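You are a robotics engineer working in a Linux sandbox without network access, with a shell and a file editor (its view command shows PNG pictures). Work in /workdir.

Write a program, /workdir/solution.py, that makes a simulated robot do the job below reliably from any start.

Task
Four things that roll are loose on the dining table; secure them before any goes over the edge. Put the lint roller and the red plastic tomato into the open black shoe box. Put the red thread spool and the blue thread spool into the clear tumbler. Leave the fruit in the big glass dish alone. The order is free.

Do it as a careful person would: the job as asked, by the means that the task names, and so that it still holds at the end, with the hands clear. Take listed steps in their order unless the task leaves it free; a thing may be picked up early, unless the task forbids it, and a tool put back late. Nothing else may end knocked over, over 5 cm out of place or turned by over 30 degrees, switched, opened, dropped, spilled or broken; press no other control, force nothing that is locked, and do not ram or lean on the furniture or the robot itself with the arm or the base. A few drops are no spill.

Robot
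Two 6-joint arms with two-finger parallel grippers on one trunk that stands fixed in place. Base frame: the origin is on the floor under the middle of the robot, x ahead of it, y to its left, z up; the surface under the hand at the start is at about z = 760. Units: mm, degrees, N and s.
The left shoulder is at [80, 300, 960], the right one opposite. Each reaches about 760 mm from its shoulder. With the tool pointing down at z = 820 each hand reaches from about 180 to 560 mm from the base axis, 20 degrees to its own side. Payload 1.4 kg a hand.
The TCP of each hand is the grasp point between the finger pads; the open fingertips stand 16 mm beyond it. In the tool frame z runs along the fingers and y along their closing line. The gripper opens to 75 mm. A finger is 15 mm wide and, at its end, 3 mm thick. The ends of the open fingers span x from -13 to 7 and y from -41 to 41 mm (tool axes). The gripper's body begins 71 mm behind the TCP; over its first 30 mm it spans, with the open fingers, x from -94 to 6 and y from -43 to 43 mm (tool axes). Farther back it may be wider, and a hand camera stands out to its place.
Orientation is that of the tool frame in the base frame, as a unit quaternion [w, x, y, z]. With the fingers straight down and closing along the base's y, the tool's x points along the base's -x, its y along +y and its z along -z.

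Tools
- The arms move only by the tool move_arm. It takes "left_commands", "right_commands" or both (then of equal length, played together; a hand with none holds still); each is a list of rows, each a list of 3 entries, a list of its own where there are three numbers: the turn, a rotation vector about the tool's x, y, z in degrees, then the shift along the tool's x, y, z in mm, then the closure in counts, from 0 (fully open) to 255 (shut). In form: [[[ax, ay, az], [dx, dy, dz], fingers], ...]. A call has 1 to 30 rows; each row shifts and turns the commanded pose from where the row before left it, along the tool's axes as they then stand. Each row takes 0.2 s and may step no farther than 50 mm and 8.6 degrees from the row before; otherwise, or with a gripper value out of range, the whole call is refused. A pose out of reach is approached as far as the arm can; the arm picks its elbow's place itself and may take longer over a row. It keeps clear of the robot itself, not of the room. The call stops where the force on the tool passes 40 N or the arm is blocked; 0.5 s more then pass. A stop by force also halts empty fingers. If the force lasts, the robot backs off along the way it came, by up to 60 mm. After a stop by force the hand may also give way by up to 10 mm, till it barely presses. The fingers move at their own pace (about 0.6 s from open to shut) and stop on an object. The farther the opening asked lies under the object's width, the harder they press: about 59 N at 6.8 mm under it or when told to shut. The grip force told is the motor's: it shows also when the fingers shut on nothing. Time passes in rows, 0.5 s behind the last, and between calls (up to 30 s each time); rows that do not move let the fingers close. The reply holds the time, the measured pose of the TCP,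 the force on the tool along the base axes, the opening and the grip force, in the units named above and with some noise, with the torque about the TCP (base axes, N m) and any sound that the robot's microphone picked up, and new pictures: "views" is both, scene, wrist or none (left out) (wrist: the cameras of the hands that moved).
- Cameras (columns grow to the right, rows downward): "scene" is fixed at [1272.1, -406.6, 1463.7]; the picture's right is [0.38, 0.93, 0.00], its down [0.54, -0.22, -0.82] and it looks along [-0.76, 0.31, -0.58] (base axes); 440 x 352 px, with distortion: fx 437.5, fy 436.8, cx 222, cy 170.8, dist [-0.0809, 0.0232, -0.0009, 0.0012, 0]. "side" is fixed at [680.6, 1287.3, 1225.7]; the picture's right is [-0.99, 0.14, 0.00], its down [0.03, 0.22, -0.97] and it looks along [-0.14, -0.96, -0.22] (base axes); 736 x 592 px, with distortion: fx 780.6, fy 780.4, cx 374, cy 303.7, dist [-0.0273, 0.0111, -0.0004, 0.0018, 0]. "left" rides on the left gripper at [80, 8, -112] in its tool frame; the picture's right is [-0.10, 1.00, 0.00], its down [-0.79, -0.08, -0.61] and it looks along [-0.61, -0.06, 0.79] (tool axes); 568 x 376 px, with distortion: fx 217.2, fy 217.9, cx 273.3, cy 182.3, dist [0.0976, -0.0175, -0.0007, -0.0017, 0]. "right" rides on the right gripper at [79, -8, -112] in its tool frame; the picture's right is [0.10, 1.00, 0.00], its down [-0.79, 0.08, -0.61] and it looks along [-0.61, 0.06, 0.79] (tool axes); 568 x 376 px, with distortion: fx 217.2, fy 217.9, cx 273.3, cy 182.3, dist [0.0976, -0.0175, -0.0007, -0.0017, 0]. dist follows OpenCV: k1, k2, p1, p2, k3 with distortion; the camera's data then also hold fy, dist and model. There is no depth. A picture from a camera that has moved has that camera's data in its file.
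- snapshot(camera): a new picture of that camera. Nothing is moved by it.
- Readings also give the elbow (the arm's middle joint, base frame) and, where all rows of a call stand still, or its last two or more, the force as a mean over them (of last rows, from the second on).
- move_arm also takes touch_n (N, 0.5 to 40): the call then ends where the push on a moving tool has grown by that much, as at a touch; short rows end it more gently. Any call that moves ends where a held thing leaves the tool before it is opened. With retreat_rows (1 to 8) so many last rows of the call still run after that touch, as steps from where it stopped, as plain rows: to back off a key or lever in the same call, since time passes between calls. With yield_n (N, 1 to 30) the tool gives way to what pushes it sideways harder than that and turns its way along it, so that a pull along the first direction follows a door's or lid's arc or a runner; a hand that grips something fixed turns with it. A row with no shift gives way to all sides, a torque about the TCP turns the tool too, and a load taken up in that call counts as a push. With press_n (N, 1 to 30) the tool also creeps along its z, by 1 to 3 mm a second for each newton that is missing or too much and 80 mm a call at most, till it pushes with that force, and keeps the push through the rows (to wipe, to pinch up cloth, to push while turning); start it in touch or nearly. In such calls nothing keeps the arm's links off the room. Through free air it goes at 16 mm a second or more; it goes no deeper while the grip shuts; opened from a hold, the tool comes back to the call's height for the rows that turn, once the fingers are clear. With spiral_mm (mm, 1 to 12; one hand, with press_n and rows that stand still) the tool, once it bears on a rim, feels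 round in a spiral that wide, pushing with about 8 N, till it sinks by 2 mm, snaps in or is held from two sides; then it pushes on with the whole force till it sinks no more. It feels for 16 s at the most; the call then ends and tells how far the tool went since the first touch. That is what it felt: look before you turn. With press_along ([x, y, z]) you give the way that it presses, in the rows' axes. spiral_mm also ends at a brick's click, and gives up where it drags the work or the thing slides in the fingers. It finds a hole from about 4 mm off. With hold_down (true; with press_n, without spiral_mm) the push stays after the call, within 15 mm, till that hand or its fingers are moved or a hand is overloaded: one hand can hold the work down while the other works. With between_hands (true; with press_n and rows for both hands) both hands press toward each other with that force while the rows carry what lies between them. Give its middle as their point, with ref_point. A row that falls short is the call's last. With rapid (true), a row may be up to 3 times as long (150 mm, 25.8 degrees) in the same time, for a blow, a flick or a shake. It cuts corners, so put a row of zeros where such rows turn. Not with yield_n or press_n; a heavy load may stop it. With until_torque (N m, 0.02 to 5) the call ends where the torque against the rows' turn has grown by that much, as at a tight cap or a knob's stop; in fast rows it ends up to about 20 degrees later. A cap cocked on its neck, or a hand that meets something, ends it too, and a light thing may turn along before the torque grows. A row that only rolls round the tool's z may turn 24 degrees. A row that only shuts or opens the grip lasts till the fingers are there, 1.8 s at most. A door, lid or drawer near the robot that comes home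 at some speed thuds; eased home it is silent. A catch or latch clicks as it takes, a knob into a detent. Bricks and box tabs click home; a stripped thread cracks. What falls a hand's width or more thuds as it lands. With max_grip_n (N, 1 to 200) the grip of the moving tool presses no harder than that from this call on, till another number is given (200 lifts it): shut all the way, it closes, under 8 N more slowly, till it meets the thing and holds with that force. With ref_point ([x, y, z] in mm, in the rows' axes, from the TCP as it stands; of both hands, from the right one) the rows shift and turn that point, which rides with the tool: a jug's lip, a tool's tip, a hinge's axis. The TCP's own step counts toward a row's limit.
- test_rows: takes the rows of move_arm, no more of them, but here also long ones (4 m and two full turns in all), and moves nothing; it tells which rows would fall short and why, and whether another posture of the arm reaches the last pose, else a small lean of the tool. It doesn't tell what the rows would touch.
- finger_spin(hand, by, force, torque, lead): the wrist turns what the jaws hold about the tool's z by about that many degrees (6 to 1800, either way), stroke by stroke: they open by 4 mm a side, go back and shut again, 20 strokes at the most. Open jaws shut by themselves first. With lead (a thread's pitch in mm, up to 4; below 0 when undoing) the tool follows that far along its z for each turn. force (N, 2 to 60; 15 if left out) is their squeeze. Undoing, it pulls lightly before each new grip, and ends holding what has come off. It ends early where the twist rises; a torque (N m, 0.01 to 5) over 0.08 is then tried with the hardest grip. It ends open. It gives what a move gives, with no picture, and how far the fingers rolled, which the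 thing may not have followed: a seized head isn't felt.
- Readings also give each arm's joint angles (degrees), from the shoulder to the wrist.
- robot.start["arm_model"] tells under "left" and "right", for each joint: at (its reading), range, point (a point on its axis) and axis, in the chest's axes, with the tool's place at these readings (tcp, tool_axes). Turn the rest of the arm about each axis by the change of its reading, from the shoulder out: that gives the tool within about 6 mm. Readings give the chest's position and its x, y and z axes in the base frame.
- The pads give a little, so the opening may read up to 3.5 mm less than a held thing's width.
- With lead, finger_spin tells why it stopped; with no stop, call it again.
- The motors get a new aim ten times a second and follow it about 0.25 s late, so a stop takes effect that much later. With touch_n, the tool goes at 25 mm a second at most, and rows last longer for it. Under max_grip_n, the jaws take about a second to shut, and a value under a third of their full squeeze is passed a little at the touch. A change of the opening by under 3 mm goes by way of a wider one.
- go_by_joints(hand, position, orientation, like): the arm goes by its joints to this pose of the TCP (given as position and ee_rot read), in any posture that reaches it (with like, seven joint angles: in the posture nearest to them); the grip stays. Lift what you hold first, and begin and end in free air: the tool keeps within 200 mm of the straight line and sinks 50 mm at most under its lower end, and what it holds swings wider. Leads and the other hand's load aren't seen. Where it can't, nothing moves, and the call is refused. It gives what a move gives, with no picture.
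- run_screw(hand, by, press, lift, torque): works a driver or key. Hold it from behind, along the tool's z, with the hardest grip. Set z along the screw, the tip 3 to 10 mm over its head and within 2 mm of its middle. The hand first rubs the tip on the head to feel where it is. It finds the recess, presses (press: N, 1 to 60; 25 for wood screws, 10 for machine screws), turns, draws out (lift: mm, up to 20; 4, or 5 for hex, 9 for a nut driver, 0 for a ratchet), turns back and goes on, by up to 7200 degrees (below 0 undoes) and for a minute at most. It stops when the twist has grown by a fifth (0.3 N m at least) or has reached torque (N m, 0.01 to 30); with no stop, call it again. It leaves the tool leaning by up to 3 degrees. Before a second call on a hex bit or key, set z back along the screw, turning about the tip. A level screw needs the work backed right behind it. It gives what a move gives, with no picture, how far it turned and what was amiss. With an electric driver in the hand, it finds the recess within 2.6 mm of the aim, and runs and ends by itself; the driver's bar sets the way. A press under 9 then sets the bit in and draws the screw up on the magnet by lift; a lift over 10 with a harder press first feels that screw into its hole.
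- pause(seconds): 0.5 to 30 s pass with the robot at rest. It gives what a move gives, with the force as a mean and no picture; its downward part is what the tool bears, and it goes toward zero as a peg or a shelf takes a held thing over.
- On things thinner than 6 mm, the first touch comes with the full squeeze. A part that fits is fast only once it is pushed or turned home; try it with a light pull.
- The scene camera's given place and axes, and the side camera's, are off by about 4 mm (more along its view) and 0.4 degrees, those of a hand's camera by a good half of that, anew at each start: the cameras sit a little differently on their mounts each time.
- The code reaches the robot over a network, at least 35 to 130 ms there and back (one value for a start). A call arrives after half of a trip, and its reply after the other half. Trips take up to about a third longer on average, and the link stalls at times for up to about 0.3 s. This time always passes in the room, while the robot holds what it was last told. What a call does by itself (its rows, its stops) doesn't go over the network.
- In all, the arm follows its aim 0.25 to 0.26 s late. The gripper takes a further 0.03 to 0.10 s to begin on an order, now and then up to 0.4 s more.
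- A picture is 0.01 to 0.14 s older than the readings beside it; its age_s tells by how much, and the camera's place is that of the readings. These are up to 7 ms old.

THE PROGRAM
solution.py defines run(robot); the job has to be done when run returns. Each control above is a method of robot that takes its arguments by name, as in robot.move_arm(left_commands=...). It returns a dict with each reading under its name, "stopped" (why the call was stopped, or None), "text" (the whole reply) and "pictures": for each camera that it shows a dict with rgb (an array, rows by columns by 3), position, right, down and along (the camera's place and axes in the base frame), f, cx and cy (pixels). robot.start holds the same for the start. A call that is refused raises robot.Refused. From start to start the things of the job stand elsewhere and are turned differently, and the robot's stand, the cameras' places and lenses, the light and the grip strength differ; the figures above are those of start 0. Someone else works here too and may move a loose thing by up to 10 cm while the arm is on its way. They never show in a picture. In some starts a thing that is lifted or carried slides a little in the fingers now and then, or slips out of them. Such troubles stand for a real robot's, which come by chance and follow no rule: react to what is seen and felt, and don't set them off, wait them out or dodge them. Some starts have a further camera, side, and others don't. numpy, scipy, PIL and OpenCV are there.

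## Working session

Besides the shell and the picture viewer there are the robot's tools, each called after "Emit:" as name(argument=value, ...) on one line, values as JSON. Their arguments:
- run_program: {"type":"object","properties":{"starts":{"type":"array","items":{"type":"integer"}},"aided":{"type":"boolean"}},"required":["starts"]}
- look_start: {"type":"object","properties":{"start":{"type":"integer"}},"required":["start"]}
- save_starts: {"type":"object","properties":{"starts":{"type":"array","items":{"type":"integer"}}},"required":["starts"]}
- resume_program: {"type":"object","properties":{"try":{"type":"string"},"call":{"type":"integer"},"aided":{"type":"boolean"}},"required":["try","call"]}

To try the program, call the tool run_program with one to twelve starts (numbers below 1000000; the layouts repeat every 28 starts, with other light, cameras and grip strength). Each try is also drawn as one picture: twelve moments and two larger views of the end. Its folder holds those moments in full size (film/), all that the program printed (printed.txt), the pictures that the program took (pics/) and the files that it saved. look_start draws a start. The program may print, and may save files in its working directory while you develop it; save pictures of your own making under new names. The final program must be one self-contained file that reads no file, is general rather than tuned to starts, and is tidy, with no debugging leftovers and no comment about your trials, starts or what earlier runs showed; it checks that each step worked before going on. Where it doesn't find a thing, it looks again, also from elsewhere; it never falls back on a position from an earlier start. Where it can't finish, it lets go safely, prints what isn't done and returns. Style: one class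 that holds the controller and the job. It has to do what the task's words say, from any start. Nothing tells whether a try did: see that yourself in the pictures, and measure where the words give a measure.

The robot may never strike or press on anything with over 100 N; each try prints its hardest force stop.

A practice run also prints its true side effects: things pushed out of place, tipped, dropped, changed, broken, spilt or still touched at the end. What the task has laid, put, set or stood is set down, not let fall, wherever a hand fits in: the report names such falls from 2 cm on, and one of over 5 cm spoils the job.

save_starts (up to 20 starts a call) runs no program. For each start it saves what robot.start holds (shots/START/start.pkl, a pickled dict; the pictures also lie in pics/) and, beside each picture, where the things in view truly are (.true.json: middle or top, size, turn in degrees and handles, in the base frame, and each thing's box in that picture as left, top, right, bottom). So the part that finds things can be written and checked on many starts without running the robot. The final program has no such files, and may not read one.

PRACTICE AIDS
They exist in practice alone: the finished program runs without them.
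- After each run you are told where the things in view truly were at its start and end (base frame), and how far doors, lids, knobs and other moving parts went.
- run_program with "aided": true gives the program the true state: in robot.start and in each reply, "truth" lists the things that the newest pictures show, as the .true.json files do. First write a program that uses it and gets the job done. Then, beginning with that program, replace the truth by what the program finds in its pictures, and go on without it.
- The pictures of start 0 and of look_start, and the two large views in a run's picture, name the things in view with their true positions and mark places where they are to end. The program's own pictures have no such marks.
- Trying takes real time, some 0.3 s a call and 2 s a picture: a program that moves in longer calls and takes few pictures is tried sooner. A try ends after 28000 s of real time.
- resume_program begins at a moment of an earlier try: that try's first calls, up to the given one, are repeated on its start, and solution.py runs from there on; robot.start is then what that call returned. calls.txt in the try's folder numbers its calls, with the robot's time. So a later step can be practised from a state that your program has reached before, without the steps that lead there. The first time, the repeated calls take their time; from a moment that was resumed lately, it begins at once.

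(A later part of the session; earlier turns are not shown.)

```bash
cd /workdir; cat src/c_plan.py
```

```text
    # Planning

    def evolve(self, cost, seeds, spread, rounds, keep=24, last=3):
        """Improve the best seeds by random steps; gives the survivors and their costs, best first.

        cost(candidates, limits) may skip its dear part for candidates that are over their limit.
        """
        costs, drift = cost(seeds, None), np.zeros_like(seeds)
        for i in range(rounds):
            order = np.argsort(costs)[:int(keep * (last / keep) ** min(1.5 * i / rounds, 1))]
            seeds, costs, drift = seeds[order], costs[order], drift[order]
            shape = (len(seeds), max(10, 200 // len(seeds)), seeds.shape[1])
            size = np.exp(self.random.uniform(-1.5 - 2 * i / rounds, 0, shape[:2] + (1,)))
            steps = self.random.normal(size=shape) * (self.random.random(shape) < 0.5) * size
            steps = steps * spread + drift[:, None] * self.random.normal(0.2, 0.4, size.shape)
            kids = (seeds[:, None] + steps).reshape(-1, shape[2])
            marks = cost(kids, np.repeat(costs, shape[1])).reshape(shape[:2])
            rows, best = np.arange(len(seeds)), marks.argmin(1)
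            step = steps[rows, best] * (marks[rows, best] < costs)[:, None]
            seeds, drift = seeds + step, 0.7 * drift + step
            costs = np.minimum(costs, marks[rows, best])
        order = np.argsort(costs)
        return seeds[order], costs[order]

    @staticmethod
    def promising(costs, limits):
        """The candidates worth a full rating; the costs of the others are put out of the race."""
        chosen = costs <= (np.sort(costs)[:500][-1] if limits is None else limits)
        costs[~chosen] = np.inf
        return chosen

    def obstacles(self, hand, skip=None):
        """Spheres of the loose things and of the other arm."""
        other = OTHER[hand]
        centres, _ = self.arm_spheres(other, self.joints(other), HAND[[5, -7, -1]])
        spheres = [np.column_stack([centres, np.full(len(centres), 85.0)])]
        return np.vstack(spheres + [self.body(name, self.place[name]) for name in HOME_OF
                                    if name in self.place and name != skip])

    @staticmethod
    def gap_to_spheres(centres, spheres):
        low, high = centres.reshape(-1, 3).min(0), centres.reshape(-1, 3).max(0)
        away = np.linalg.norm(spheres[:, :3] - np.clip(spheres[:, :3], low, high), axis=1)
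        gap = np.full(centres.shape[:-1], 100, np.float32)
        x, y, z = np.moveaxis(centres, -1, 0).astype(np.float32, order="C")
        for a, b, c, radius in spheres[away < spheres[:, 3] + 70].astype(np.float32):
            gap = np.minimum(gap, np.sqrt((x - a) ** 2 + (y - b) ** 2 + (z - c) ** 2) - radius)
        return gap

    def gaps(self, centres, radii, obstacles, solid):
        """Each sphere's distance from the obstacles and containers, these hollow or solid."""
        gap = self.gap_to_spheres(centres, obstacles)
        for name in FLOOR:
            if name in self.place:
                x, y, z = np.moveaxis(apply(inverse(self.place[name]), centres), -1, 0)
                if name == "tumbler":
                    side, above = np.hypot(x, y) - TUMBLER_RADIUS, z - TUMBLER_HEIGHT - 0.5
                else:
                    x, y, above = np.abs(x) - BOX[0] + 1, np.abs(y) - BOX[1] + 1, z - BOX[2]
                    side = np.where((x > 0) & (y > 0), np.hypot(x, y), np.maximum(x, y))
                side = (side if solid else np.abs(side)) - 1.5
                corner = (side > 0) & (above > 0)
                gap = np.minimum(gap, np.where(corner, np.hypot(side, above),
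                                               np.maximum(side, above)))
        return gap - radii

    def arm_gap(self, hand, q, carried, obstacles, solid):
        """The least clearance of the arm at joints q; the table may come a little nearer."""
        centres, radii = self.arm_spheres(hand, q, carried)
        above_table = centres[..., 2] - radii - TABLE
        above_table = np.maximum(above_table, 2 * above_table)
        return np.minimum(self.gaps(centres, radii, obstacles, solid), above_table).min(-1)

    def load(self, name, in_tool):
        """Spheres of a held thing in the tool's frame, for one grip or for many."""
        spheres = self.body(name, np.eye(4))
        centres = apply(in_tool, spheres[:, :3])
        return np.concatenate([centres, 0 * centres[..., :1] + spheres[:, 3:]], -1)

    def holds(self, hand):
        return self.held is not None and self.held.hand == hand

    def carried(self, hand):
        """Spheres of a hand and of what it holds."""
        load = [self.load(self.held.name, self.held.pose)] if self.holds(hand) else []
        return np.vstack([hand_spheres(self.opening[hand]), *load])

    def load_gap(self, hand, q, load, obstacles, solid):
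        centres = apply(forward(hand, q)[0], load[..., :3])
        return self.gaps(centres, load[..., 3], obstacles, solid).min(-1)

    def route(self, hand, goal):
        """Joints to pass on a clear way to the goal, with whatever the hand holds."""
        start = self.joints(hand)
        carried, obstacles = self.carried(hand), self.obstacles(hand)
        ends = forward(hand, np.stack([start, goal]))[0]
        count = int(np.clip(np.ptp(apply(ends, carried[:, :3]), axis=0).max() / 40, 4, 14))

        def stops(vias):
            return np.stack([start + 0 * vias[:, :6], vias[:, :6], vias[:, 6:],
                             goal + 0 * vias[:, :6]], 1)

        def cost(vias, limits):
            q = between(stops(vias), [count] * 3)
            marks = apply(forward(hand, q)[0], carried[[0, -1], :3])
            length = np.linalg.norm(np.diff(marks, axis=1), axis=-1).mean(-1)
            costs = 0.004 * length.sum(1) + strain(q).mean(1) + 0.002 * np.abs(
                np.diff(q, axis=1)).sum((1, 2))
            if self.holds(hand):
                back = np.maximum(origin(ends)[:, 0].min() - marks[:, :, 0, 0], 0)
                costs += 0.02 * back.mean(1) + 0.004 * (marks[:, :, 0, 2].mean(1) - TABLE)
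            live = self.promising(costs, limits)
            if live.any():
                gap = self.arm_gap(hand, q[live], carried, obstacles, True)
                costs[live] += (crowding(gap - 8)[:, 1:] * (length[live] + 5) / 40).sum(1)
            return costs

        direct = np.concatenate([(2 * start + goal) / 3, (start + 2 * goal) / 3])
        way = between(stops(direct[None]), [count] * 3)[0]
        gap = self.arm_gap(hand, way, carried, obstacles, True)
        if gap.min() < min(30, gap[0] - 1, gap[-1] - 1):
            spread = np.tile([6.0, 10, 12, 12, 8, 15], 2)
            lifts = [np.append(joints_for(hand, shift(up * Z_AXIS) @ ends[0]),
                               joints_for(hand, shift(up * Z_AXIS) @ ends[1]))
                     for up in (20, 50, 100, 150)]
            seeds = np.vstack([direct, lifts, direct + spread * self.random.normal(size=(150, 12))])
            vias, _ = self.evolve(cost, seeds, spread, 12, keep=10, last=2)
            way = between(stops(vias[:1]), [count] * 3)[0]
            if self.arm_gap(hand, way, carried, obstacles, True).min() < min(4, gap[0] - 3):
                raise Hitch("no clear way")
        return way

    def stroke(self, hand, contact, blend, depth, rise):
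        """Joints at a contact, at the given depth short of it, and risen clear from there.

        The first piece keeps to the plane of the pads, blend degrees off the fingers' line;
        rise holds how far the second piece goes up, comes back and pitches outward.
        """
        angle = np.radians(blend)
        near = contact @ shift(-depth * np.stack([np.sin(angle), 0 * angle, np.cos(angle)], -1))
        out = unit((origin(contact) - SHOULDER[hand]) * [1, 1, 0])
        clear = nudge(near, np.hstack([rise[:, :1] * Z_AXIS - rise[:, 1:2] * out,
                                       rise[:, 2:] * np.cross(out, Z_AXIS)]))
        return joints_for(hand, np.stack([contact, near, clear], 1))

    def is_lying(self, name):
        return name != "tomato" and abs(self.place[name][2, 2]) < 0.7

    def grasp_poses(self, name, grasps):
        """Tool poses for grasps given as heading, pitch, lean and offset along the thing."""
        heading, pitch, lean = grasps[:, :3].T
        offset = np.clip(grasps[:, 3], -3, 6)
        pose = self.place[name]
        if self.is_lying(name):
            own = np.degrees(np.arctan2(pose[1, 2], pose[0, 2]))
            heading = own + 180 * np.round((heading - own) / 180)
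        spot = origin(pose) + {"lint roller": (40 + 8 * offset[:, None]) * pose[:3, 2],
                               "tomato": (2 + 0.3 * offset[:, None]) * Z_AXIS}.get(
            name, (2 if self.is_lying(name) else 8 + 0.5 * offset[:, None]) * Z_AXIS)
        return (shift(spot) @ turn(2, heading) @ turn(0, lean) @ turn(1, -pitch) @ FINGERS_DOWN
                @ shift(-PAD_CENTRE))

    def grasp_stroke(self, hand, name, grasps):
        rise = np.column_stack([np.full(len(grasps), 50), grasps[:, 5:7]])
        return self.stroke(hand, self.grasp_poses(name, grasps), grasps[:, 4], 45, rise)

    def grasp_cost(self, hand, name, grasps, limits):
        stroke = self.grasp_stroke(hand, name, grasps)
        tools = forward(hand, stroke)[0]
        free_lean = 28 if name == "tomato" or self.is_lying(name) else 5
        seen = apply(inverse(tools[:, 1:] @ self.mount[hand]), origin(self.place[name])[None])
        off_view = np.abs(seen[..., 0, :2] / seen[..., 0, 2:] + [0, 0.3]) - [0.4, 0.22]
        costs = (strain(stroke).max(1) + 10 * np.maximum(off_view, 0).sum((1, 2))
                 + ((grasps[:, 1:7] / [60, free_lean, 6, 40, 100, 25]) ** 2).sum(1))
        live = self.promising(costs, limits)
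        if live.any():
            q, fingers = between(stroke[live], [3, 2]), hand_spheres(GRIPS[name].before)
            obstacles, own = self.obstacles(hand, name), self.body(name, self.place[name])
            load = self.load(name, inverse(tools[live, :1]) @ self.place[name])
            gap = self.arm_gap(hand, q, fingers, obstacles, False)
            gap[:, -1] = self.arm_gap(hand, q[:, -1], fingers, obstacles, True) - 8
            palm = self.gap_to_spheres(apply(tools[live, 0], HAND[:, :3]), own) - HAND[:, 3]
            lifted = self.load_gap(hand, q[:, 1:4], load, obstacles, False)
            costs[live] += (crowding(gap.min(1)) + 0.5 * crowding(palm.min(1) + 4)
                            + 0.3 * crowding(lifted.min(1) + 6))
            if name == "tomato":
                pads = apply(forward(hand, q[:, :4])[0], fingers[:2 * len(FINGER), :3])
                leaf = self.gap_to_spheres(pads, own[1:]).min((1, 2))
                costs[live] += 4 * np.clip(1 - leaf / 16, 0, 1.5)
        return costs

    def release_poses(self, name, in_tool, releases):
        """Tool poses for releases given as heading, pitch, lean, x, y and the gap underneath."""
        home = HOME_OF[name]
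        tool = (turn(2, releases[:, 0]) @ turn(0, releases[:, 2]) @ turn(1, -releases[:, 1])
                @ FINGERS_DOWN)
        thing = tool @ in_tool
        spheres = BODIES[name]
        under = ((thing[:, None, 2, :3] * spheres[:, :3]).sum(-1) - spheres[:, 3]).min(1)
        spot = np.column_stack([releases[:, 3:5], FLOOR[home] - under + 3 + np.abs(releases[:, 5])])
        return shift(apply(self.place[home], spot) - origin(thing)) @ tool

    def release_stroke(self, hand, name, in_tool, releases):
        depth, up = (15, 55) if HOME_OF[name] == "tumbler" else (45, 105)
        rise = np.column_stack([up + releases[:, 9], releases[:, 7:9]])
        contact = self.release_poses(name, in_tool, releases)
        return self.stroke(hand, contact, releases[:, 6], depth, rise)

    def release_cost(self, hand, name, in_tool, rested, releases, limits):
        """The cost of releases, for a thing held at in_tool that rested with this axis upward."""
        stroke = self.release_stroke(hand, name, in_tool, releases)
        thing = forward(hand, stroke[:, 0])[0] @ in_tool
        home = HOME_OF[name]
        local = inverse(self.place[home]) @ thing
        costs = strain(stroke).max(1) + ((releases[:, 7:10] / [150, 30, 60]) ** 2).sum(1)
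        if home == "tumbler":
            outside = np.hypot(local[:, 0, 3], local[:, 1, 3]) - 16
            costs += (0.05 * local[:, 2, 3] + 0.3 * np.maximum(local[:, 2, 3] - TUMBLER_HEIGHT, 0)
                      + np.maximum(outside, 0) + 2 * local[:, 2, 2] ** 4
                      + (np.linalg.norm(local[:, :2, 3] - self.free_side(), axis=1) / 14) ** 2)
        else:
            fall = local[:, 2, 3] - FLOOR[home] - RESTS[name][0][1]
            if name == "lint roller":
                fall += np.maximum(15 * local[:, 2, 2], 0)
            outside = np.abs(local[:, :2, 3]) - BOX[:2] + 30
            costs += (0.08 * fall + 0.2 * np.maximum(fall - 12, 0) + np.maximum(outside, 0).sum(1)
                      + 0.025 * np.maximum(fall - 22, 0) ** 2)
            if name == "tomato":
                costs += 5 * (1 - thing[:, 2, :3] @ rested)
            else:
                costs += (local[:, 2, 2] / 0.3) ** 2 + (releases[:, 2] / 70) ** 2
                if not self.is_home("tomato"):
                    costs += self.room_cost(hand, local)
        live = self.promising(costs, limits)
        if live.any():
            q, fingers = between(stroke[live], [3, 5]), hand_spheres(GRIPS[name].after)
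            obstacles = self.obstacles(hand, name)
            load = self.load(name, in_tool if in_tool.ndim == 2 else in_tool[live, None])
            gap = self.arm_gap(hand, q, fingers, obstacles, False)
            carried = self.load_gap(hand, q, load, obstacles, False)
            top = np.minimum(self.arm_gap(hand, q[:, -1], fingers, obstacles, True),
                             self.load_gap(hand, q[:, -1:], load, obstacles, True)[:, 0])
            away = apply(inverse(thing[live, None]) @ forward(hand, q[:, 4:])[0], fingers[:, :3])
            leaving = self.gap_to_spheres(away, BODIES[name]) - fingers[:, 3]
            costs[live] += (crowding(gap.min(1)) + crowding(carried.min(1)) + crowding(top - 5)
                            + (0 if home == "tumbler" else crowding(leaving.min((1, 2)) + 10)))
        return costs

    def free_side(self):
        """Where in the tumbler, from its middle, the next spool should go."""
        toward_robot = unit((SHOULDER["right"] - origin(self.place["tumbler"]))[:2])
        for name in self.contents("tumbler"):
            offset = (origin(self.place[name]) - origin(self.place["tumbler"]))[:2]
            return -14 * unit(offset + toward_robot)
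        return 14 * toward_robot

    def room_cost(self, hand, local):
        """The cost of laying the roller where the tomato would best be set down."""
        box = self.place["shoe box"]
        spots = self.grid(np.array([[-110, -50], [111, 51]]), 20, 33.0)
        reach = np.linalg.norm(apply(box, spots)[:, :2] - SHOULDER["left"][:2], axis=1)
        centres = apply(local, BODIES["lint roller"][::2, :3])
        apart = np.linalg.norm(spots[:, None] - centres[:, None], axis=-1)
        room = (apart - BODIES["lint roller"][::2, 3]).min(-1)
        return (0.05 * np.maximum(60 - room, 0) + 0.02 * np.maximum(reach - 580, 0)).min(1)

    def release_seeds(self, name, count):
        reach = (14, 14, 70) if HOME_OF[name] == "tumbler" else (125, 65, 20)
        return self.random.uniform([-180, -50, -50, -reach[0], -reach[1], 0, -30, 0, 0, -10],
                                   [180, 70, 50, *reach, 60, 60, 20, 20], (count, 10))

    def move_cost(self, hand, name, moves, limits):
        """The cost of moves, each a grasp followed by a release."""
        grasps, releases = moves[:, :7], moves[:, 7:]
        in_tool = inverse(self.grasp_poses(name, grasps)) @ self.place[name]
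        costs = self.release_cost(hand, name, in_tool, self.place[name][2, :3], releases, limits)
        live = np.isfinite(costs)
        if live.any():
            left = None if limits is None else (limits - costs)[live]
            costs[live] += self.grasp_cost(hand, name, grasps[live], left)
        return costs

    def plan(self, hand, name):
        """The best grasp with a release that suits it."""
        plan = SimpleNamespace(hand=hand, name=name, cost=np.inf)
        if max(np.linalg.norm(origin(self.place[one])[:2] - SHOULDER[hand][:2])
               for one in (name, HOME_OF[name])) > 900:
            return plan
        seeds = self.random.uniform([-180, -45, -25, -3, -20, 0, 0], [180, 60, 25, 6, 30, 60, 15],
                                    (3000, 7))
        if name != "tomato" and not self.is_lying(name):
            seeds[:, 2] = 0
        grasps, costs = self.evolve(partial(self.grasp_cost, hand, name), seeds, GRASP_STEP, 5,
                                    keep=60, last=40)
        if costs[0] > WORST_COST:
            return plan
        grasps = grasps[costs < costs[0] + 6]
        seeds = np.hstack([grasps[self.random.integers(len(grasps), size=8000)],
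                           self.release_seeds(name, 8000)])
        seeds[::2, 8] = seeds[::2, 1]
        moves, costs = self.evolve(partial(self.move_cost, hand, name), seeds, MOVE_STEP, 70, 60)
        plan.cost, plan.grasp, plan.release = costs[0], moves[0, :7], moves[0, 7:]
        return plan

    def best_plan(self, name):
        """The best plan of either hand; the search is repeated while it is poor."""
        plans, hands = [], SHOULDER
        for _ in range(3):
            plans += [self.plan(hand, name) for hand in hands]
            best = min(plans, key=lambda plan: plan.cost)
            hands = {plan.hand for plan in plans if plan.cost < 2 * best.cost}
            if best.cost < GOOD_COST:
                break
        return best

    def cost_after(self, plan, name):
        """What moving another thing would cost once the plan is carried out."""
        if plan.cost > WORST_COST:
            return np.inf
        now = self.place[plan.name]
        in_tool = inverse(self.grasp_poses(plan.name, plan.grasp[None])[0]) @ now
        released = self.release_poses(plan.name, in_tool, plan.release[None])[0] @ in_tool
        self.place[plan.name] = self.rest_below(plan.name, released)
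        cost = self.best_plan(name).cost
        self.place[plan.name] = now
        return min(cost, WORST_COST)

    def choose(self, names):
        """The plan to carry out next: a spool if it is easy, else the better order for the box."""
        plans = []
        for name in names:
            if HOME_OF[name] == "tumbler":
                plans.append(self.best_plan(name))
                if plans[-1].cost < GOOD_COST:
                    return plans[-1]
        boxed, orders = [name for name in names if HOME_OF[name] == "shoe box"], []
        for name in boxed:
            plan = self.best_plan(name)
            later = sum(self.cost_after(plan, other) for other in boxed if other != name)
            orders.append((plan.cost + later, plan))
            if plan.cost + later < 1.5 * GOOD_COST:
                break
        if orders:
            plans.append(min(orders, key=lambda order: order[0])[1])
        return min(plans, key=lambda plan: plan.cost)

    def revise_grasp(self, plan):
        """Adapt a plan a little to new measurements."""
        first = np.append(plan.grasp, plan.release)

        def cost(moves, limits):
            change = (((moves - first) / MOVE_STEP)[:, :7] ** 2).sum(1) * 2
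            return change + self.move_cost(plan.hand, plan.name, moves, limits)

        moves, costs = self.evolve(cost, first[None], MOVE_STEP / 2, 14, keep=1, last=1)
        if costs[0] > 1.5 * plan.cost + 4:
            raise Hitch(f"the grasp of the {plan.name} has to be planned anew")
        plan.grasp, plan.release = moves[0, :7], moves[0, 7:]

    def revise_release(self, afresh):
        """The stroke that sets the held thing down, adapted a little or also searched afresh."""
        held = self.held
        first, size = held.release, 0.1 if afresh else 1.0

        def cost(releases, limits):
            change = np.minimum(size * (((releases - first) / RELEASE_STEP) ** 2).sum(1),
                                1 if afresh else np.inf)
            return change + self.release_cost(held.hand, held.name, held.pose, held.rested,
                                              releases, limits)

        seeds = np.vstack([first, self.release_seeds(held.name, 6000 if afresh else 0)])
        releases, costs = self.evolve(cost, seeds, RELEASE_STEP, 40 if afresh else 20, keep=30)
        if costs[0] > WORST_COST:
            raise Hitch(f"no good way to set the {held.name} down")
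        held.release = releases[0]
        return self.release_stroke(held.hand, held.name, held.pose, releases[:1])[0]

    def viewpoint(self, hand, target, distance, steepness, tried):
        """Joints from which the hand's camera sees a point well, and their cost."""
        start, carried = self.joints(hand), self.carried(hand)
        obstacles, around = self.obstacles(hand), target + 25 * circle(6)

        def cost(q, limits):
            tool = forward(hand, q)[0]
            camera = tool @ self.mount[hand]
            x, y, z = apply(inverse(camera), target[None])[:, 0].T
            sight = origin(camera) - target
            z = np.maximum(z, 20)
            costs = (strain(q) + (x / z / 0.6) ** 2 + ((y / z + 0.45) / 0.15) ** 2
                     + ((np.linalg.norm(sight, axis=1) - distance) / 90) ** 2
                     + ((np.arcsin(unit(sight)[:, 2]) - np.radians(steepness)) / 0.3) ** 2
                     + 6 * self.behind_box(origin(camera)[:, None], around).mean(1)
                     + 0.1 * np.maximum(TABLE + BOX[2] + 45 - tool[:, 2, 3], 0)
                     + (((q - start) / [60, 80, 80, 100, 60, 120]) ** 2).sum(1))
            for eye in tried:
                costs += 4 * np.exp(-np.sum((origin(camera) - eye) ** 2, 1) / 90 ** 2)
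            live = self.promising(costs, limits)
            if live.any():
                costs[live] += crowding(self.arm_gap(hand, q[live], carried, obstacles, True) - 20)
            return costs

        seeds = self.random.uniform([-60, -10, 40, -20, -30, -100], [60, 60, 120, 84, 30, 100],
                                    (3000, 6))
        q, costs = self.evolve(cost, np.vstack([start, seeds]), np.array([8, 8, 10, 12, 10, 25]),
                               14, keep=12)
        return q[0], costs[0]
```

```bash
cd /workdir; cat src/d_job.py
```

```text
    # Moving

    def send(self, hand, rows, views="none"):
        try:
            self.reading = self.robot.move_arm(**{hand + "_commands": rows}, views=views)
        except self.robot.Refused as refusal:
            self.command[hand] = self.read_tool(hand)
            raise Hitch(f"refused: {refusal}") from refusal
        if self.reading["stopped"] or "out of reach" in self.reading["text"]:
            self.command[hand] = self.read_tool(hand)
        if self.reading["stopped"]:
            raise Hitch(f"stopped: {self.reading['stopped']}")
        if self.holds(hand) and not self.grips(hand, self.held.name):
            raise Hitch(f"the {self.held.name} left the fingers")

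    def still(self, hand, views="none"):
        self.send(hand, [[[0, 0, 0], [0, 0, 0], self.closure[hand]]], views)

    def grips(self, hand, name):
        return GRIPS[name].least <= self.reading[hand + "_gripper_width"] <= GRIPS[name].most

    def open(self, hand, opening):
        closure = round(255 * (1 - opening / FULL_OPENING))
        self.opening[hand] = opening
        if closure != self.closure[hand]:
            self.closure[hand] = closure
            self.still(hand)

    def sag(self, hand, q):
        """How far the joints give under the weight of the held thing."""
        if not self.holds(hand):
            return 0.0
        turned = q[:, None] + np.eye(7, 6, -1)
        heights = (forward(hand, turned)[0] @ self.held.pose)[..., 2, 3]
        return (heights[:, :1] - heights[:, 1:]) * JOINT_GIVE * GRIPS[self.held.name].weight

    def follow(self, hand, way, pace, trim=0.0):
        """Move along a way of joints at pace mm a row, leading each joint by its friction."""
        way = between(np.vstack([self.joints(hand), way]), [4] * len(way))
        side, aims = np.zeros(6), [joints_for(hand, self.command[hand])]
        for q, step in zip(way[1:], np.diff(way, axis=0)):
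            side = np.clip(side + step / 0.3, -1, 1)
            aims.append(q - self.joint_error(hand, self.state) + JOINT_LAG * side + trim)
        aims = np.array(aims)
        aims[1:] -= self.sag(hand, way[1:])
        aims[1:, 2] = np.maximum(aims[1:, 2], STRAIGHTEST_ELBOW)
        poses = forward(hand, aims)[0]
        steps = difference(poses[1:], poses[:-1])
        lengths = np.maximum(np.linalg.norm(steps[:, :3], axis=1) / pace,
                             np.linalg.norm(steps[:, 3:], axis=1) / min(7.0, pace / 3))
        passed = np.append(0, np.cumsum(lengths + 1e-6))
        count = int(passed[-1]) + 1
        times = np.convolve(np.r_[0, np.arange(count + 1), count] / count, [0.5, 0.5], "valid")[1:]
        stops = np.stack([np.interp(times * passed[-1], passed, joint) for joint in aims.T], 1)
        rows = []
        for pose in forward(hand, stops)[0]:
            step = difference(inverse(self.command[hand]) @ pose, np.eye(4))
            rows.append([step[3:].tolist(), step[:3].tolist(), self.closure[hand]])
            self.command[hand] = pose
        self.let_play(hand, np.linalg.norm(steps * [1, 1, 1, 2, 2, 2], axis=1).sum())
        for first in range(0, len(rows), 30):
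            self.send(hand, rows[first:first + 30])

    def settle(self, hand, goal, tolerance):
        """Correct what friction has left of the way to the goal."""
        trim = np.zeros(6)
        for _ in range(4):
            miss = difference(self.tool(hand), forward(hand, goal)[0])
            if np.linalg.norm(miss[:3]) < tolerance and np.linalg.norm(miss[3:]) < 1.5:
                return
            if np.linalg.norm(miss[:3]) > 25:
                raise Hitch("the arm is held up")
            self.follow(hand, goal[None], SLOW, trim)
            trim += np.clip(0.6 * (goal - self.joints(hand)), -0.5, 0.5)

    def travel(self, hand, goal):
        self.follow(hand, self.route(hand, goal)[1:], CARRY if self.held else FAST)

    def back_out(self):
        """Leave a tight place along the stroke that led into it."""
        if self.way_out:
            hand, stroke = self.way_out
            way = between(stroke, [6, 8])
            apart = np.linalg.norm(origin(forward(hand, way)[0]) - origin(self.tool(hand)), axis=1)
            self.way_out = None
            self.follow(hand, way[min(apart.argmin() + 1, len(way) - 1):], SLOW * 1.5)

    def park(self, hand):
        if np.abs(self.joints(hand) - PARKED[hand]).max() > 8:
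            self.travel(hand, PARKED[hand])

    # Looking

    def look(self, hand, wanted=()):
        """Take a picture with a hand and measure all that it shows; gives the names seen."""
        self.still(hand, "wrist")
        return self.study(self.view_of(hand, self.reading["pictures"][hand]), wanted)

    def look_from_scene(self, wanted=()):
        picture = self.robot.snapshot(camera="scene")["pictures"]["scene"]
        return self.study(self.view_of("scene", picture), wanted)

    def study(self, view, wanted):
        seen = set()
        if self.holds(view.name):
            self.observe_held(view)
        elif view.name in SHOULDER and self.finger_checks[view.name] < 4:
            self.finger_checks[view.name] += 1
            self.observe_fingers(view)
        for name in THINGS:
            if not (self.held and self.held.name == name):
                if self.observe(view, name, name in wanted):
                    seen.add(name)
        return seen

    def look_at(self, name, target, distance, tried, hands=tuple(SHOULDER)):
        """Look for a thing at a point, from another side than those tried."""
        steep = name == "tomato" or name in HOME_OF and self.is_home(name)
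        options = [(*self.viewpoint(hand, target, distance, 88 if steep else 60, tried), hand)
                   for hand in hands]
        q, _, hand = min(options, key=lambda option: option[1] + 3 * self.holds(option[2]))
        if abs(origin(forward(hand, q)[0])[1] - origin(self.tool(OTHER[hand]))[1]) < 330:
            self.park(OTHER[hand])
        self.travel(hand, q)
        tried.append(origin(self.tool(hand) @ self.mount[hand]))
        return name in self.look(hand, [name])

    def confirm(self, name):
        """Look at a thing's supposed place till it is sure; forget a place that stays empty."""
        tried, misses = [sighting.eye for sighting in self.sightings[name]], 0
        for _ in range(4):
            misses += not self.look_at(name, self.middle(name), 310, tried)
            if self.is_sure(name):
                return True
            if misses > 1 + (name in HOME_OF and self.is_home(name)):
                break
        self.last_known[name] = origin(self.place.pop(name))
        return False

    def find(self, name):
        """Make sure of a thing's place, going over the table with the hands' cameras if need be."""
        if self.is_sure(name):
            return True
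        self.look_from_scene([name])
        if name in self.place and self.confirm(name):
            return True
        spots = self.grid(np.array([[440, -400], [701, 401]]), 200, TABLE + 25)
        last, tried = self.last_known.get(name, spots.mean(0) - 60 * X_AXIS), []
        for spot in [last, *sorted(spots, key=lambda spot: np.linalg.norm(spot - last))]:
            if self.look_at(name, spot, 380, tried) and self.confirm(name):
                return True
        return False

    # The job

    def pick(self, plan):
        """Approach a thing in steps, measuring it anew at each, and take it."""
        hand, name = plan.hand, plan.name
        self.open(hand, GRIPS[name].before)
        stroke = self.grasp_stroke(hand, name, plan.grasp[None])[0]
        self.travel(hand, stroke[2])
        for stage in (2, 1, 0):
            expected = self.place[name]
            self.loosen(name, NUDGED_SD * [1, 1, 3, 1, 1, 1] / 2)
            if name not in self.look(hand, [name]) and stage:
                self.sightings[name] = []
                raise Hitch(f"the {name} is not where it was")
            if np.linalg.norm(origin(self.place[name] - expected)) > (15, 20, 35)[stage]:
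                self.leaf_view = 0.0
                raise Hitch(f"the {name} has moved")
            if stage:
                self.revise_grasp(plan)
            stroke = self.grasp_stroke(hand, name, plan.grasp[None])[0]
            self.way_out = hand, stroke
            if stage:
                self.follow(hand, stroke[stage - 1][None], SLOW)
            self.settle(hand, stroke[max(stage - 1, 0)], 2.5)
        self.closure[hand] = 255
        self.still(hand)
        self.still(hand)
        self.sightings[name] = []
        if not self.grips(hand, name):
            self.loosen(name, LOOSE_SD / 2)
            raise Hitch(f"the fingers missed the {name}")
        pose = self.place.pop(name)
        self.held = SimpleNamespace(hand=hand, name=name, taken_by=stroke, release=plan.release,
                                    pose=self.seated(name, inverse(self.tool(hand)) @ pose),
                                    rested=pose[2, :3])
        self.last_known[name] = origin(pose)
        self.opening[hand] = self.reading[hand + "_gripper_width"]
        self.follow(hand, stroke[1][None], SLOW)
        self.way_out = None
        self.look(hand)

    @staticmethod
    def seated(name, in_tool):
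        """A pose in the tool's frame after the pads have centred and squared it."""
        axis = in_tool[:3, 2] * (name != "tomato")
        twist = np.degrees(np.cross(axis, axis * [1, 0, 1]))
        return nudge(in_tool, np.append(-in_tool[1, 3] * Y_AXIS, twist))

    def bring_over(self):
        """Carry the held thing over its container, and follow that if it has moved."""
        hand, home = self.held.hand, HOME_OF[self.held.name]
        searched = False
        for _ in range(4):
            self.travel(hand, self.revise_release(True)[2])
            expected = self.place[home]
            self.loosen(home, NUDGED_SD / 2)
            if home in self.look_from_scene([home]) | self.look(hand, [home]) or searched:
                if np.linalg.norm(origin(self.place[home] - expected)) < 15:
                    return
            else:
                searched, self.sightings[home] = True, []
            if not self.find(home):
                break
        raise Hitch(f"the {home} could not be measured")

    def deliver(self):
        """Set the held thing down in its container, measuring both again on the way in."""
        hand, name = self.held.hand, self.held.name
        home = HOME_OF[name]
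        self.bring_over()
        stroke = self.revise_release(False)
        self.follow(hand, stroke[2][None], SLOW)
        self.way_out = hand, stroke
        self.follow(hand, stroke[1][None], SLOW)
        self.settle(hand, stroke[1], 4)
        self.loosen(home, NUDGED_SD / 2)
        self.look(hand)
        stroke = self.revise_release(False)
        self.way_out = hand, stroke
        self.follow(hand, stroke[0][None], SLOW * 0.7)
        self.settle(hand, stroke[0], 3)
        self.loosen(home, NUDGED_SD)
        for content in self.contents(home):
            self.loosen(content, LOOSE_SD / 3)
        self.let_go()
        self.back_out()
        self.look(hand, [name])

    def let_go(self):
        """Open the fingers where they are, and expect the thing to come to rest just below."""
        held, self.held = self.held, None
        tool = self.tool(held.hand)
        self.last_known[held.name] = origin(tool @ held.pose)
        self.put(held.name, self.rest_below(held.name, tool @ held.pose), LOOSE_SD / 2)
        self.sightings[held.name].append(SimpleNamespace(
            camera=held.hand, eye=origin(tool @ self.mount[held.hand]), plain=True))
        self.open(held.hand, GRIPS[held.name].after)
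        self.still(held.hand)

    def rest_below(self, name, pose):
        rest, height, _ = RESTS[name][0]
        home = HOME_OF[name]
        floor = TABLE + (FLOOR[home] if self.contains(home, pose) else 0)
        if name == "lint roller":
            rest = turn(2, np.degrees(np.arctan2(pose[1, 2], pose[0, 2]))) @ rest
        return shift(np.append(pose[:2, 3], floor + height)) @ rest

    def recover(self):
        """After a hitch: give up a thing that has slipped out, and get the hands into free air."""
        if self.held and not self.grips(self.held.hand, self.held.name):
            held, self.held = self.held, None
            self.last_known[held.name] = origin(self.tool(held.hand)) * [1, 1, 0] + 785 * Z_AXIS
        for hand in SHOULDER:
            if self.closure[hand] == 255 and not self.holds(hand):
                self.open(hand, min(FULL_OPENING, self.reading[hand + "_gripper_width"] + 20))
        self.back_out()

    def put_back(self):
        """Return the held thing to where it was taken from."""
        hand, stroke = self.held.hand, self.held.taken_by
        self.travel(hand, stroke[2])
        self.way_out = hand, stroke
        self.follow(hand, stroke[1::-1], SLOW)
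        self.let_go()
        self.back_out()

    def step(self):
        """Do the next piece of work; gives False when there is none left."""
        if self.held:
            name = self.held.name
            self.tries[name] += 1
            if self.tries[name] % 4 and self.tries[name] < MOST_TRIES and self.find(HOME_OF[name]):
                self.deliver()
            else:
                self.put_back()
            return True
        for name in THINGS:
            if self.tries[name] < MOST_TRIES and not self.find(name):
                self.tries[name] += MOST_TRIES // 2
                return True
        names = [name for name, home in HOME_OF.items() if self.tries[name] < MOST_TRIES
                 and self.is_sure(name) and self.is_sure(home) and not self.is_home(name)]
        if not names:
            return False
        if "tomato" in names and self.leaf_view < 0.9:
            self.look_at("tomato", self.middle("tomato"), 260, [])
        plan = self.choose(names)
        self.tries[plan.name] += 1
        if plan.cost > WORST_COST:
            self.sightings[plan.name] = []
            raise Hitch(f"no good way to move the {plan.name}")
        self.park(OTHER[plan.hand])
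        self.pick(plan)
        return True

    def attempt(self, action, *arguments):
        """Run an action; after a hitch, report it and recover."""
        try:
            return action(*arguments)
        except Hitch as hitch:
            print(f"Hitch: {hitch}")
        for _ in range(2):
            try:
                self.recover()
                break
            except Hitch as hitch:
                print(f"Hitch while recovering: {hitch}")
        return True

    def run(self):
        for name in ("scene", *SHOULDER):
            self.study(self.view_of(name, self.robot.start["pictures"][name]), ())
        for _ in range(MOST_STEPS):
            if not self.attempt(self.step):
                break
        if self.held:
            self.attempt(self.put_back)
        for hand in SHOULDER:
            self.attempt(self.park, hand)
        undone = [name for name in HOME_OF if not (self.is_sure(name) and self.is_home(name))]
        for name in undone:
            print(f"Not done: the {name} is not known to be in the {HOME_OF[name]}.")
        if not undone:
            print("Done: all four things were seen in their containers.")


def run(robot):
    Job(robot).run()
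```

```bash
cd /workdir; cat dev/build.sh dev/mkdbg.sh dev/dbg.py dev/an.py dev/rj.py dev/p2.py dev/ed.py; dev/build.sh; cp dev/prog.py solution.py; ls; ls tries 2>/dev/null
```

```text
#!/bin/bash
cd /workdir; cat src/[a-d]_*.py > dev/prog.py
#!/bin/bash
cd /workdir; dev/build.sh; cat dev/prog.py dev/dbg.py > solution.py; python3 -c "import ast;ast.parse(open('solution.py').read())"


# ---------------- practice wrapper ----------------
import pickle, time, traceback, functools
np.set_printoptions(suppress=True,linewidth=200,precision=1)
LOG=[]; EV=[]
def ev(*a): EV.append(f'[{len(LOG)-1}] '+' '.join(str(x) for x in a))
class Tap:
    def __init__(s,r): s.r=r; s.start=r.start; s.Refused=r.Refused; LOG.append(('start',{},r.start,None))
    def __getattr__(s,n):
        def f(**k):
            o=getattr(s.r,n)(**k); j=s.job
            LOG.append((n,k,o,dict(place=dict(j.place),state=j.state.copy(),cov=j.covariance.astype(np.float32),held=None if not j.held else dict(vars(j.held)),leaves=j.leaves,command=dict(j.command),opening=dict(j.opening))))
            if o.get('stopped') or 'out of reach' in o['text']: ev('STOP',o.get('stopped'),'reach' if 'out of reach' in o['text'] else '')
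            return o
        return f
def spy(name,show):
    g=getattr(Job,name)
    def f(s,*a,**k):
        t=time.process_time()
        try: r=g(s,*a,**k)
        except Hitch as e: ev(name,'HITCH',e); raise
        m=show(s,r,*a,**k)
        if m is not None: ev(name,m,f'{time.process_time()-t:.1f}s')
        return r
    setattr(Job,name,f)
spy('observe',lambda s,r,v,n,d: f'{v.name} {n} w{int(d)} '+(f'q{r.quality:.2f} sh{r.share:.2f} su{r.surprise:.0f} ch{r.change[:3]} at{origin(s.place[n])}' if r else 'none') if r or d else None)
spy('observe_held',lambda s,r,v: f'{origin(s.held.pose)} {s.held.pose[:3,2]*100}')
spy('observe_fingers',lambda s,r,v: f'{v.name} {s.state[s.slot[v.name]]}')
spy('plan',lambda s,r,h,n: f'{h} {n} {r.cost:.1f}'+(f' {r.grasp.round()} {r.release.round()}' if hasattr(r,'grasp') else ''))
spy('revise_grasp',lambda s,r,p: f'{p.grasp.round()}')
spy('revise_release',lambda s,r,a: f'{a} {s.held.release.round()} gap {s.arm_gap(s.held.hand,between(r,[4,8]),hand_spheres(GRIPS[s.held.name].after),s.obstacles(s.held.hand),False).min():.0f}')
spy('settle',lambda s,r,h,g,t: f'{difference(s.tool(h),forward(h,g)[0])}')
spy('follow',lambda s,r,h,w,*a: f'{h} {origin(s.tool(h))} miss {difference(s.tool(h),forward(h,w[-1])[0])[:3]} F{s.reading[h+"_contact_force"]} w{s.reading[h+"_gripper_width"]}')
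spy('route',lambda s,r,h,g: f'{h} {len(r)}')
spy('viewpoint',lambda s,r,h,t,*a: f'{h} {t} {r[0].round()} c{r[1]:.1f}')
spy('pick',lambda s,r,p: f'{p.name} err {s.joint_error(p.hand,s.state)}')
_lg=Job.let_go
def let_go(s):
    h=s.held; P=s.tool(h.hand)@h.pose
    m=f'release {h.name[:4]} {h.hand[0]} at {origin(P)} tilt {np.degrees(np.arcsin(P[2,2])):.0f}'; ev(m); print(m); _lg(s)
Job.let_go=let_go
spy('choose',lambda s,r,n: f'{r.name} {r.hand} {r.cost:.0f}')
spy('deliver',lambda s,r: 'ok')
def run(robot):
    t=Tap(robot); j=Job(t); t.job=j
    try: j.run()
    except Exception: print(traceback.format_exc()[-1500:])
    finally:
        print('calls',len(LOG),'pics',sum(len(l[2].get('pictures',{})) for l in LOG),'t',j.reading.get('time_s'))
        open('events.txt','w').write('\n'.join(EV)+'\n'); pickle.dump(LOG,open('log.pkl','wb'))
from vt import *
import glob,re
def named(T,last):
    out={}; sp=[]
    for t in T:
        n={'plastic tomato':'tomato'}.get(t['name'],t['name'])
        if n=='thread spool': sp.append(t)
        elif n in THINGS or 'remote' in n: out[n]=t
    if len(sp)==2: out['red spool'],out['blue spool']=sp
    elif sp:
        c=np.array(sp[0]['centre']); k=[n for n in('red spool','blue spool') if n in last]
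        if k: out[min(k,key=lambda n:np.linalg.norm(c-last[n]['centre']))]=sp[0]
    return out
def truth_of(L):
    last={}; R=[]
    for n,k,o,j in L:
        cur=named(o.get('truth',[]),last); last={**last,**cur}; R.append((cur,last))
    return R
if __name__=='__main__':
  for run in sys.argv[1:]:
    for d in sorted(glob.glob(f'/workdir/runs/{run}*')):
        L=pickle.load(open(d+'/log.pkl','rb')); R=truth_of(L); E=open(d+'/events.txt').read().split('\n')
        print('==',d.split('/')[-1]); out=[]
        prev={}; bad={}
        for i,((n,k,o,j),(cur,last)) in enumerate(zip(L,R)):
            held=j['held']['name'] if j and j['held'] else None
            for m,t in cur.items():
                c=np.array(t['centre'],float)
                if m in prev and m!=held and np.linalg.norm(c-prev[m][1])>2.4: out.append((i,f'  {m} moved [{prev[m][0]}..{i}] {c-prev[m][1]} to {c} yaw {t["yaw"]}'))
                prev[m]=(i,c)
            if j:
                for m,P in j['place'].items():
                    if m in last:
                        c=np.array(last[m]['centre'],float); e=np.linalg.norm((origin(P)-c)[:2])
                        b=e>(45 if m=='tomato' else 25)
                        if b and not bad.get(m): out.append((i,f'  !! {m} est {origin(P)} true {c}'))
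                        bad[m]=b
        for e in E:
            if re.search(r'HITCH|STOP|\] release|\] pick',e): out.append((int(e[1:e.index(']')])+.5,e[:110]))
        for i,s in sorted(out,key=lambda x:x[0]): print(s if s[0]=='[' else f'[{i}]'+s)
from an import *
def job_at(L,i):
    """job as it stood when call i returned"""
    job=Job(Fake(L[0][2])); j=L[i][3]
    k=i
    while 'left_position' not in L[k][2]: k-=1
    job.reading=L[k][2]
    if j:
        job.place=dict(j['place']); job.state=j['state'].copy(); job.covariance=j['cov'].astype(float); job.leaves=j['leaves']; job.command=dict(j['command']); job.opening=dict(j['opening'])
        job.held=SimpleNamespace(**j['held']) if j['held'] else None
    return job
def rows_of(L,i):
    n,k,o,j=L[i]; h='left' if 'left_commands' in k else 'right'; P=[j['command'][h]]
    for r in k[h+'_commands'][::-1]:
        P.append(P[-1]@inverse(nudge(np.eye(4),np.array(r[1]+r[0],float))))
    return h,np.array(P[::-1])
if __name__=='__main__':
    L=pickle.load(open(f'/workdir/runs/{sys.argv[1]}/log.pkl','rb'))
    for i in eval(sys.argv[2]):
        job=job_at(L,i); h,P=rows_of(L,i); q=joints_for(h,P)+job.joint_error(h,job.state)
        sp=hand_spheres(job.opening[h])
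        if job.held: sp=np.vstack([sp,job.load(job.held.name,job.held.pose)])
        C,Rr=job.arm_spheres(h,q,sp); g=job.gaps(C,Rr,job.obstacles(h),False)
        print(i,h,'rows',len(P)-1,'t',L[i][2]['time_s'])
        for r in range(len(P)):
            k=g[r].argmin(); print('  ',origin(forward(h,q[r])[0]),q[r].round(),f'gap {g[r,k]:.0f} sphere',sp[k] if k<len(sp) else f'arm{k-len(sp)}','in box',apply(inverse(job.place['shoe box']),C[r,k][None])[0].round())
from p1 import *
def info(job,p):
    h,n=p.hand,p.name
    if not hasattr(p,'grasp'): return f'{n[:3]} NONE',None
    gs=job.grasp_stroke(h,n,p.grasp[None])[0]; it=inverse(forward(h,gs[0])[0])@job.place[n]
    rs=job.release_stroke(h,n,it,p.release[None])[0]; ob=job.obstacles(h,n)
    g2=job.arm_gap(h,between(rs,[6,12]),hand_spheres(GRIPS[n].after),ob,False).min(); g3=job.load_gap(h,between(rs,[6,12]),job.load(n,it),ob,False).min()
    th=forward(h,rs[0])[0]@it
    s=f'{n[:3]} {h[0]} c{p.cost:.0f} f{th[2,3]-762-RESTS[n][0][1]:.0f} g{g2:.0f}/{g3:.0f} t{np.degrees(np.arcsin(th[2,2])):.0f} roll{rs[0,5]:.0f}'
    return s,job.rest_below(n,th)
if __name__=='__main__':
  for s in eval(sys.argv[1]):
    out=[]
    for order in (('lint roller','tomato'),('tomato','lint roller')):
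        d,T=load(s); tp=truth_poses(T); job=Job(Fake(d)); job.place=dict(tp); job.leaves=leaves(0); park(job,d)
        for n in order:
            p=min([job.plan(h,n) for h in (SHOULDER if n=='lint roller' else ['left']) for _ in range(3)],key=lambda p:p.cost)
            t,rest=info(job,p); out.append(t)
            if rest is not None: job.place[n]=rest
    print(s,' | '.join(out),flush=True)
def sub(p,a,b):
    s=open(p).read(); assert s.count(a)==1,(p,a[:60],s.count(a)); open(p,'w').write(s.replace(a,b))
def cut(p,a,b,new):
    s=open(p).read(); i=s.index(a); j=s.index(b,i); open(p,'w').write(s[:i]+new+s[j:])
A,V,P,J=['/workdir/src/'+x for x in('a_head.py','b_vision.py','c_plan.py','d_job.py')]
dev
pics
runs
shots
solution.py
src
start0
```

Emit:
run_program(starts=[6,8])

```text
start 6: the program ran to its end; ended at 212 s after 118 calls; force stops 0; side effects: none; picture: runs/008_start6/film.png
truly, at the start (base frame, mm): thread spool middle [453.0, -62.0, 781.0], turned 130.0 degrees; tumbler middle [695.0, -197.0, 806.0], turned 74.0 degrees; thread spool middle [599.0, -280.0, 781.0], turned 178.0 degrees; plastic tomato middle [532.0, 357.0, 796.0], turned 170.0 degrees; shoe box middle [704.0, 46.0, 818.0], turned 179.0 degrees; lint roller middle [479.0, 99.0, 785.0], turned -99.0 degrees; roll of the lint roller middle [471.0, 49.0, 785.0], turned to 0.0 degrees (shut 0.0, open 360.0); remote control middle [510.0, -690.0, 769.0], turned -10.0 degrees
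truly, at the end (base frame, mm): thread spool middle [698.0, -194.0, 786.0], turned 86.0 degrees; tumbler middle [695.0, -197.0, 806.0], turned 74.0 degrees; thread spool middle [697.0, -211.0, 793.0], turned 96.0 degrees; plastic tomato middle [634.0, 61.0, 802.0], turned 156.0 degrees; shoe box middle [704.0, 46.0, 818.0], turned 179.0 degrees; lint roller middle [722.0, 20.0, 789.0], turned 32.0 degrees
truly, parts that move: roll of the lint roller turns from 0 (shut) to 360 (open) degrees: 0 at the start, 0 to 2.7 on the way, 2.7 at the end
Done: all four things were seen in their containers.

start 8: the program ran to its end; ended at 214 s after 112 calls; force stops 0; side effects: none; picture: runs/008_start8/film.png
truly, at the start (base frame, mm): thread spool middle [488.0, -119.0, 781.0], turned -67.0 degrees; tumbler middle [571.0, -147.0, 806.0], turned 101.0 degrees; thread spool middle [443.0, -220.0, 781.0], turned -165.0 degrees; plastic tomato middle [453.0, 232.0, 796.0], turned 113.0 degrees; shoe box middle [710.0, 55.0, 818.0], turned 178.0 degrees; lint roller middle [438.0, 30.0, 785.0], turned 126.0 degrees; roll of the lint roller middle [408.0, 71.0, 785.0], turned to 0.0 degrees (shut 0.0, open 360.0)
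truly, at the end (base frame, mm): thread spool middle [580.0, -140.0, 786.0], turned -143.0 degrees; tumbler middle [571.0, -147.0, 806.0], turned 101.0 degrees; thread spool middle [561.0, -142.0, 796.0], turned 2.0 degrees; plastic tomato middle [706.0, 92.0, 800.0], turned 71.0 degrees; shoe box middle [710.0, 58.0, 818.0], turned 177.0 degrees; lint roller middle [683.0, 51.0, 789.0], turned -159.0 degrees
truly, parts that move: roll of the lint roller turns from 0 (shut) to 360 (open) degrees: 0 at the start, -2 to 0 on the way, -2 at the end
Done: all four things were seen in their containers.
```

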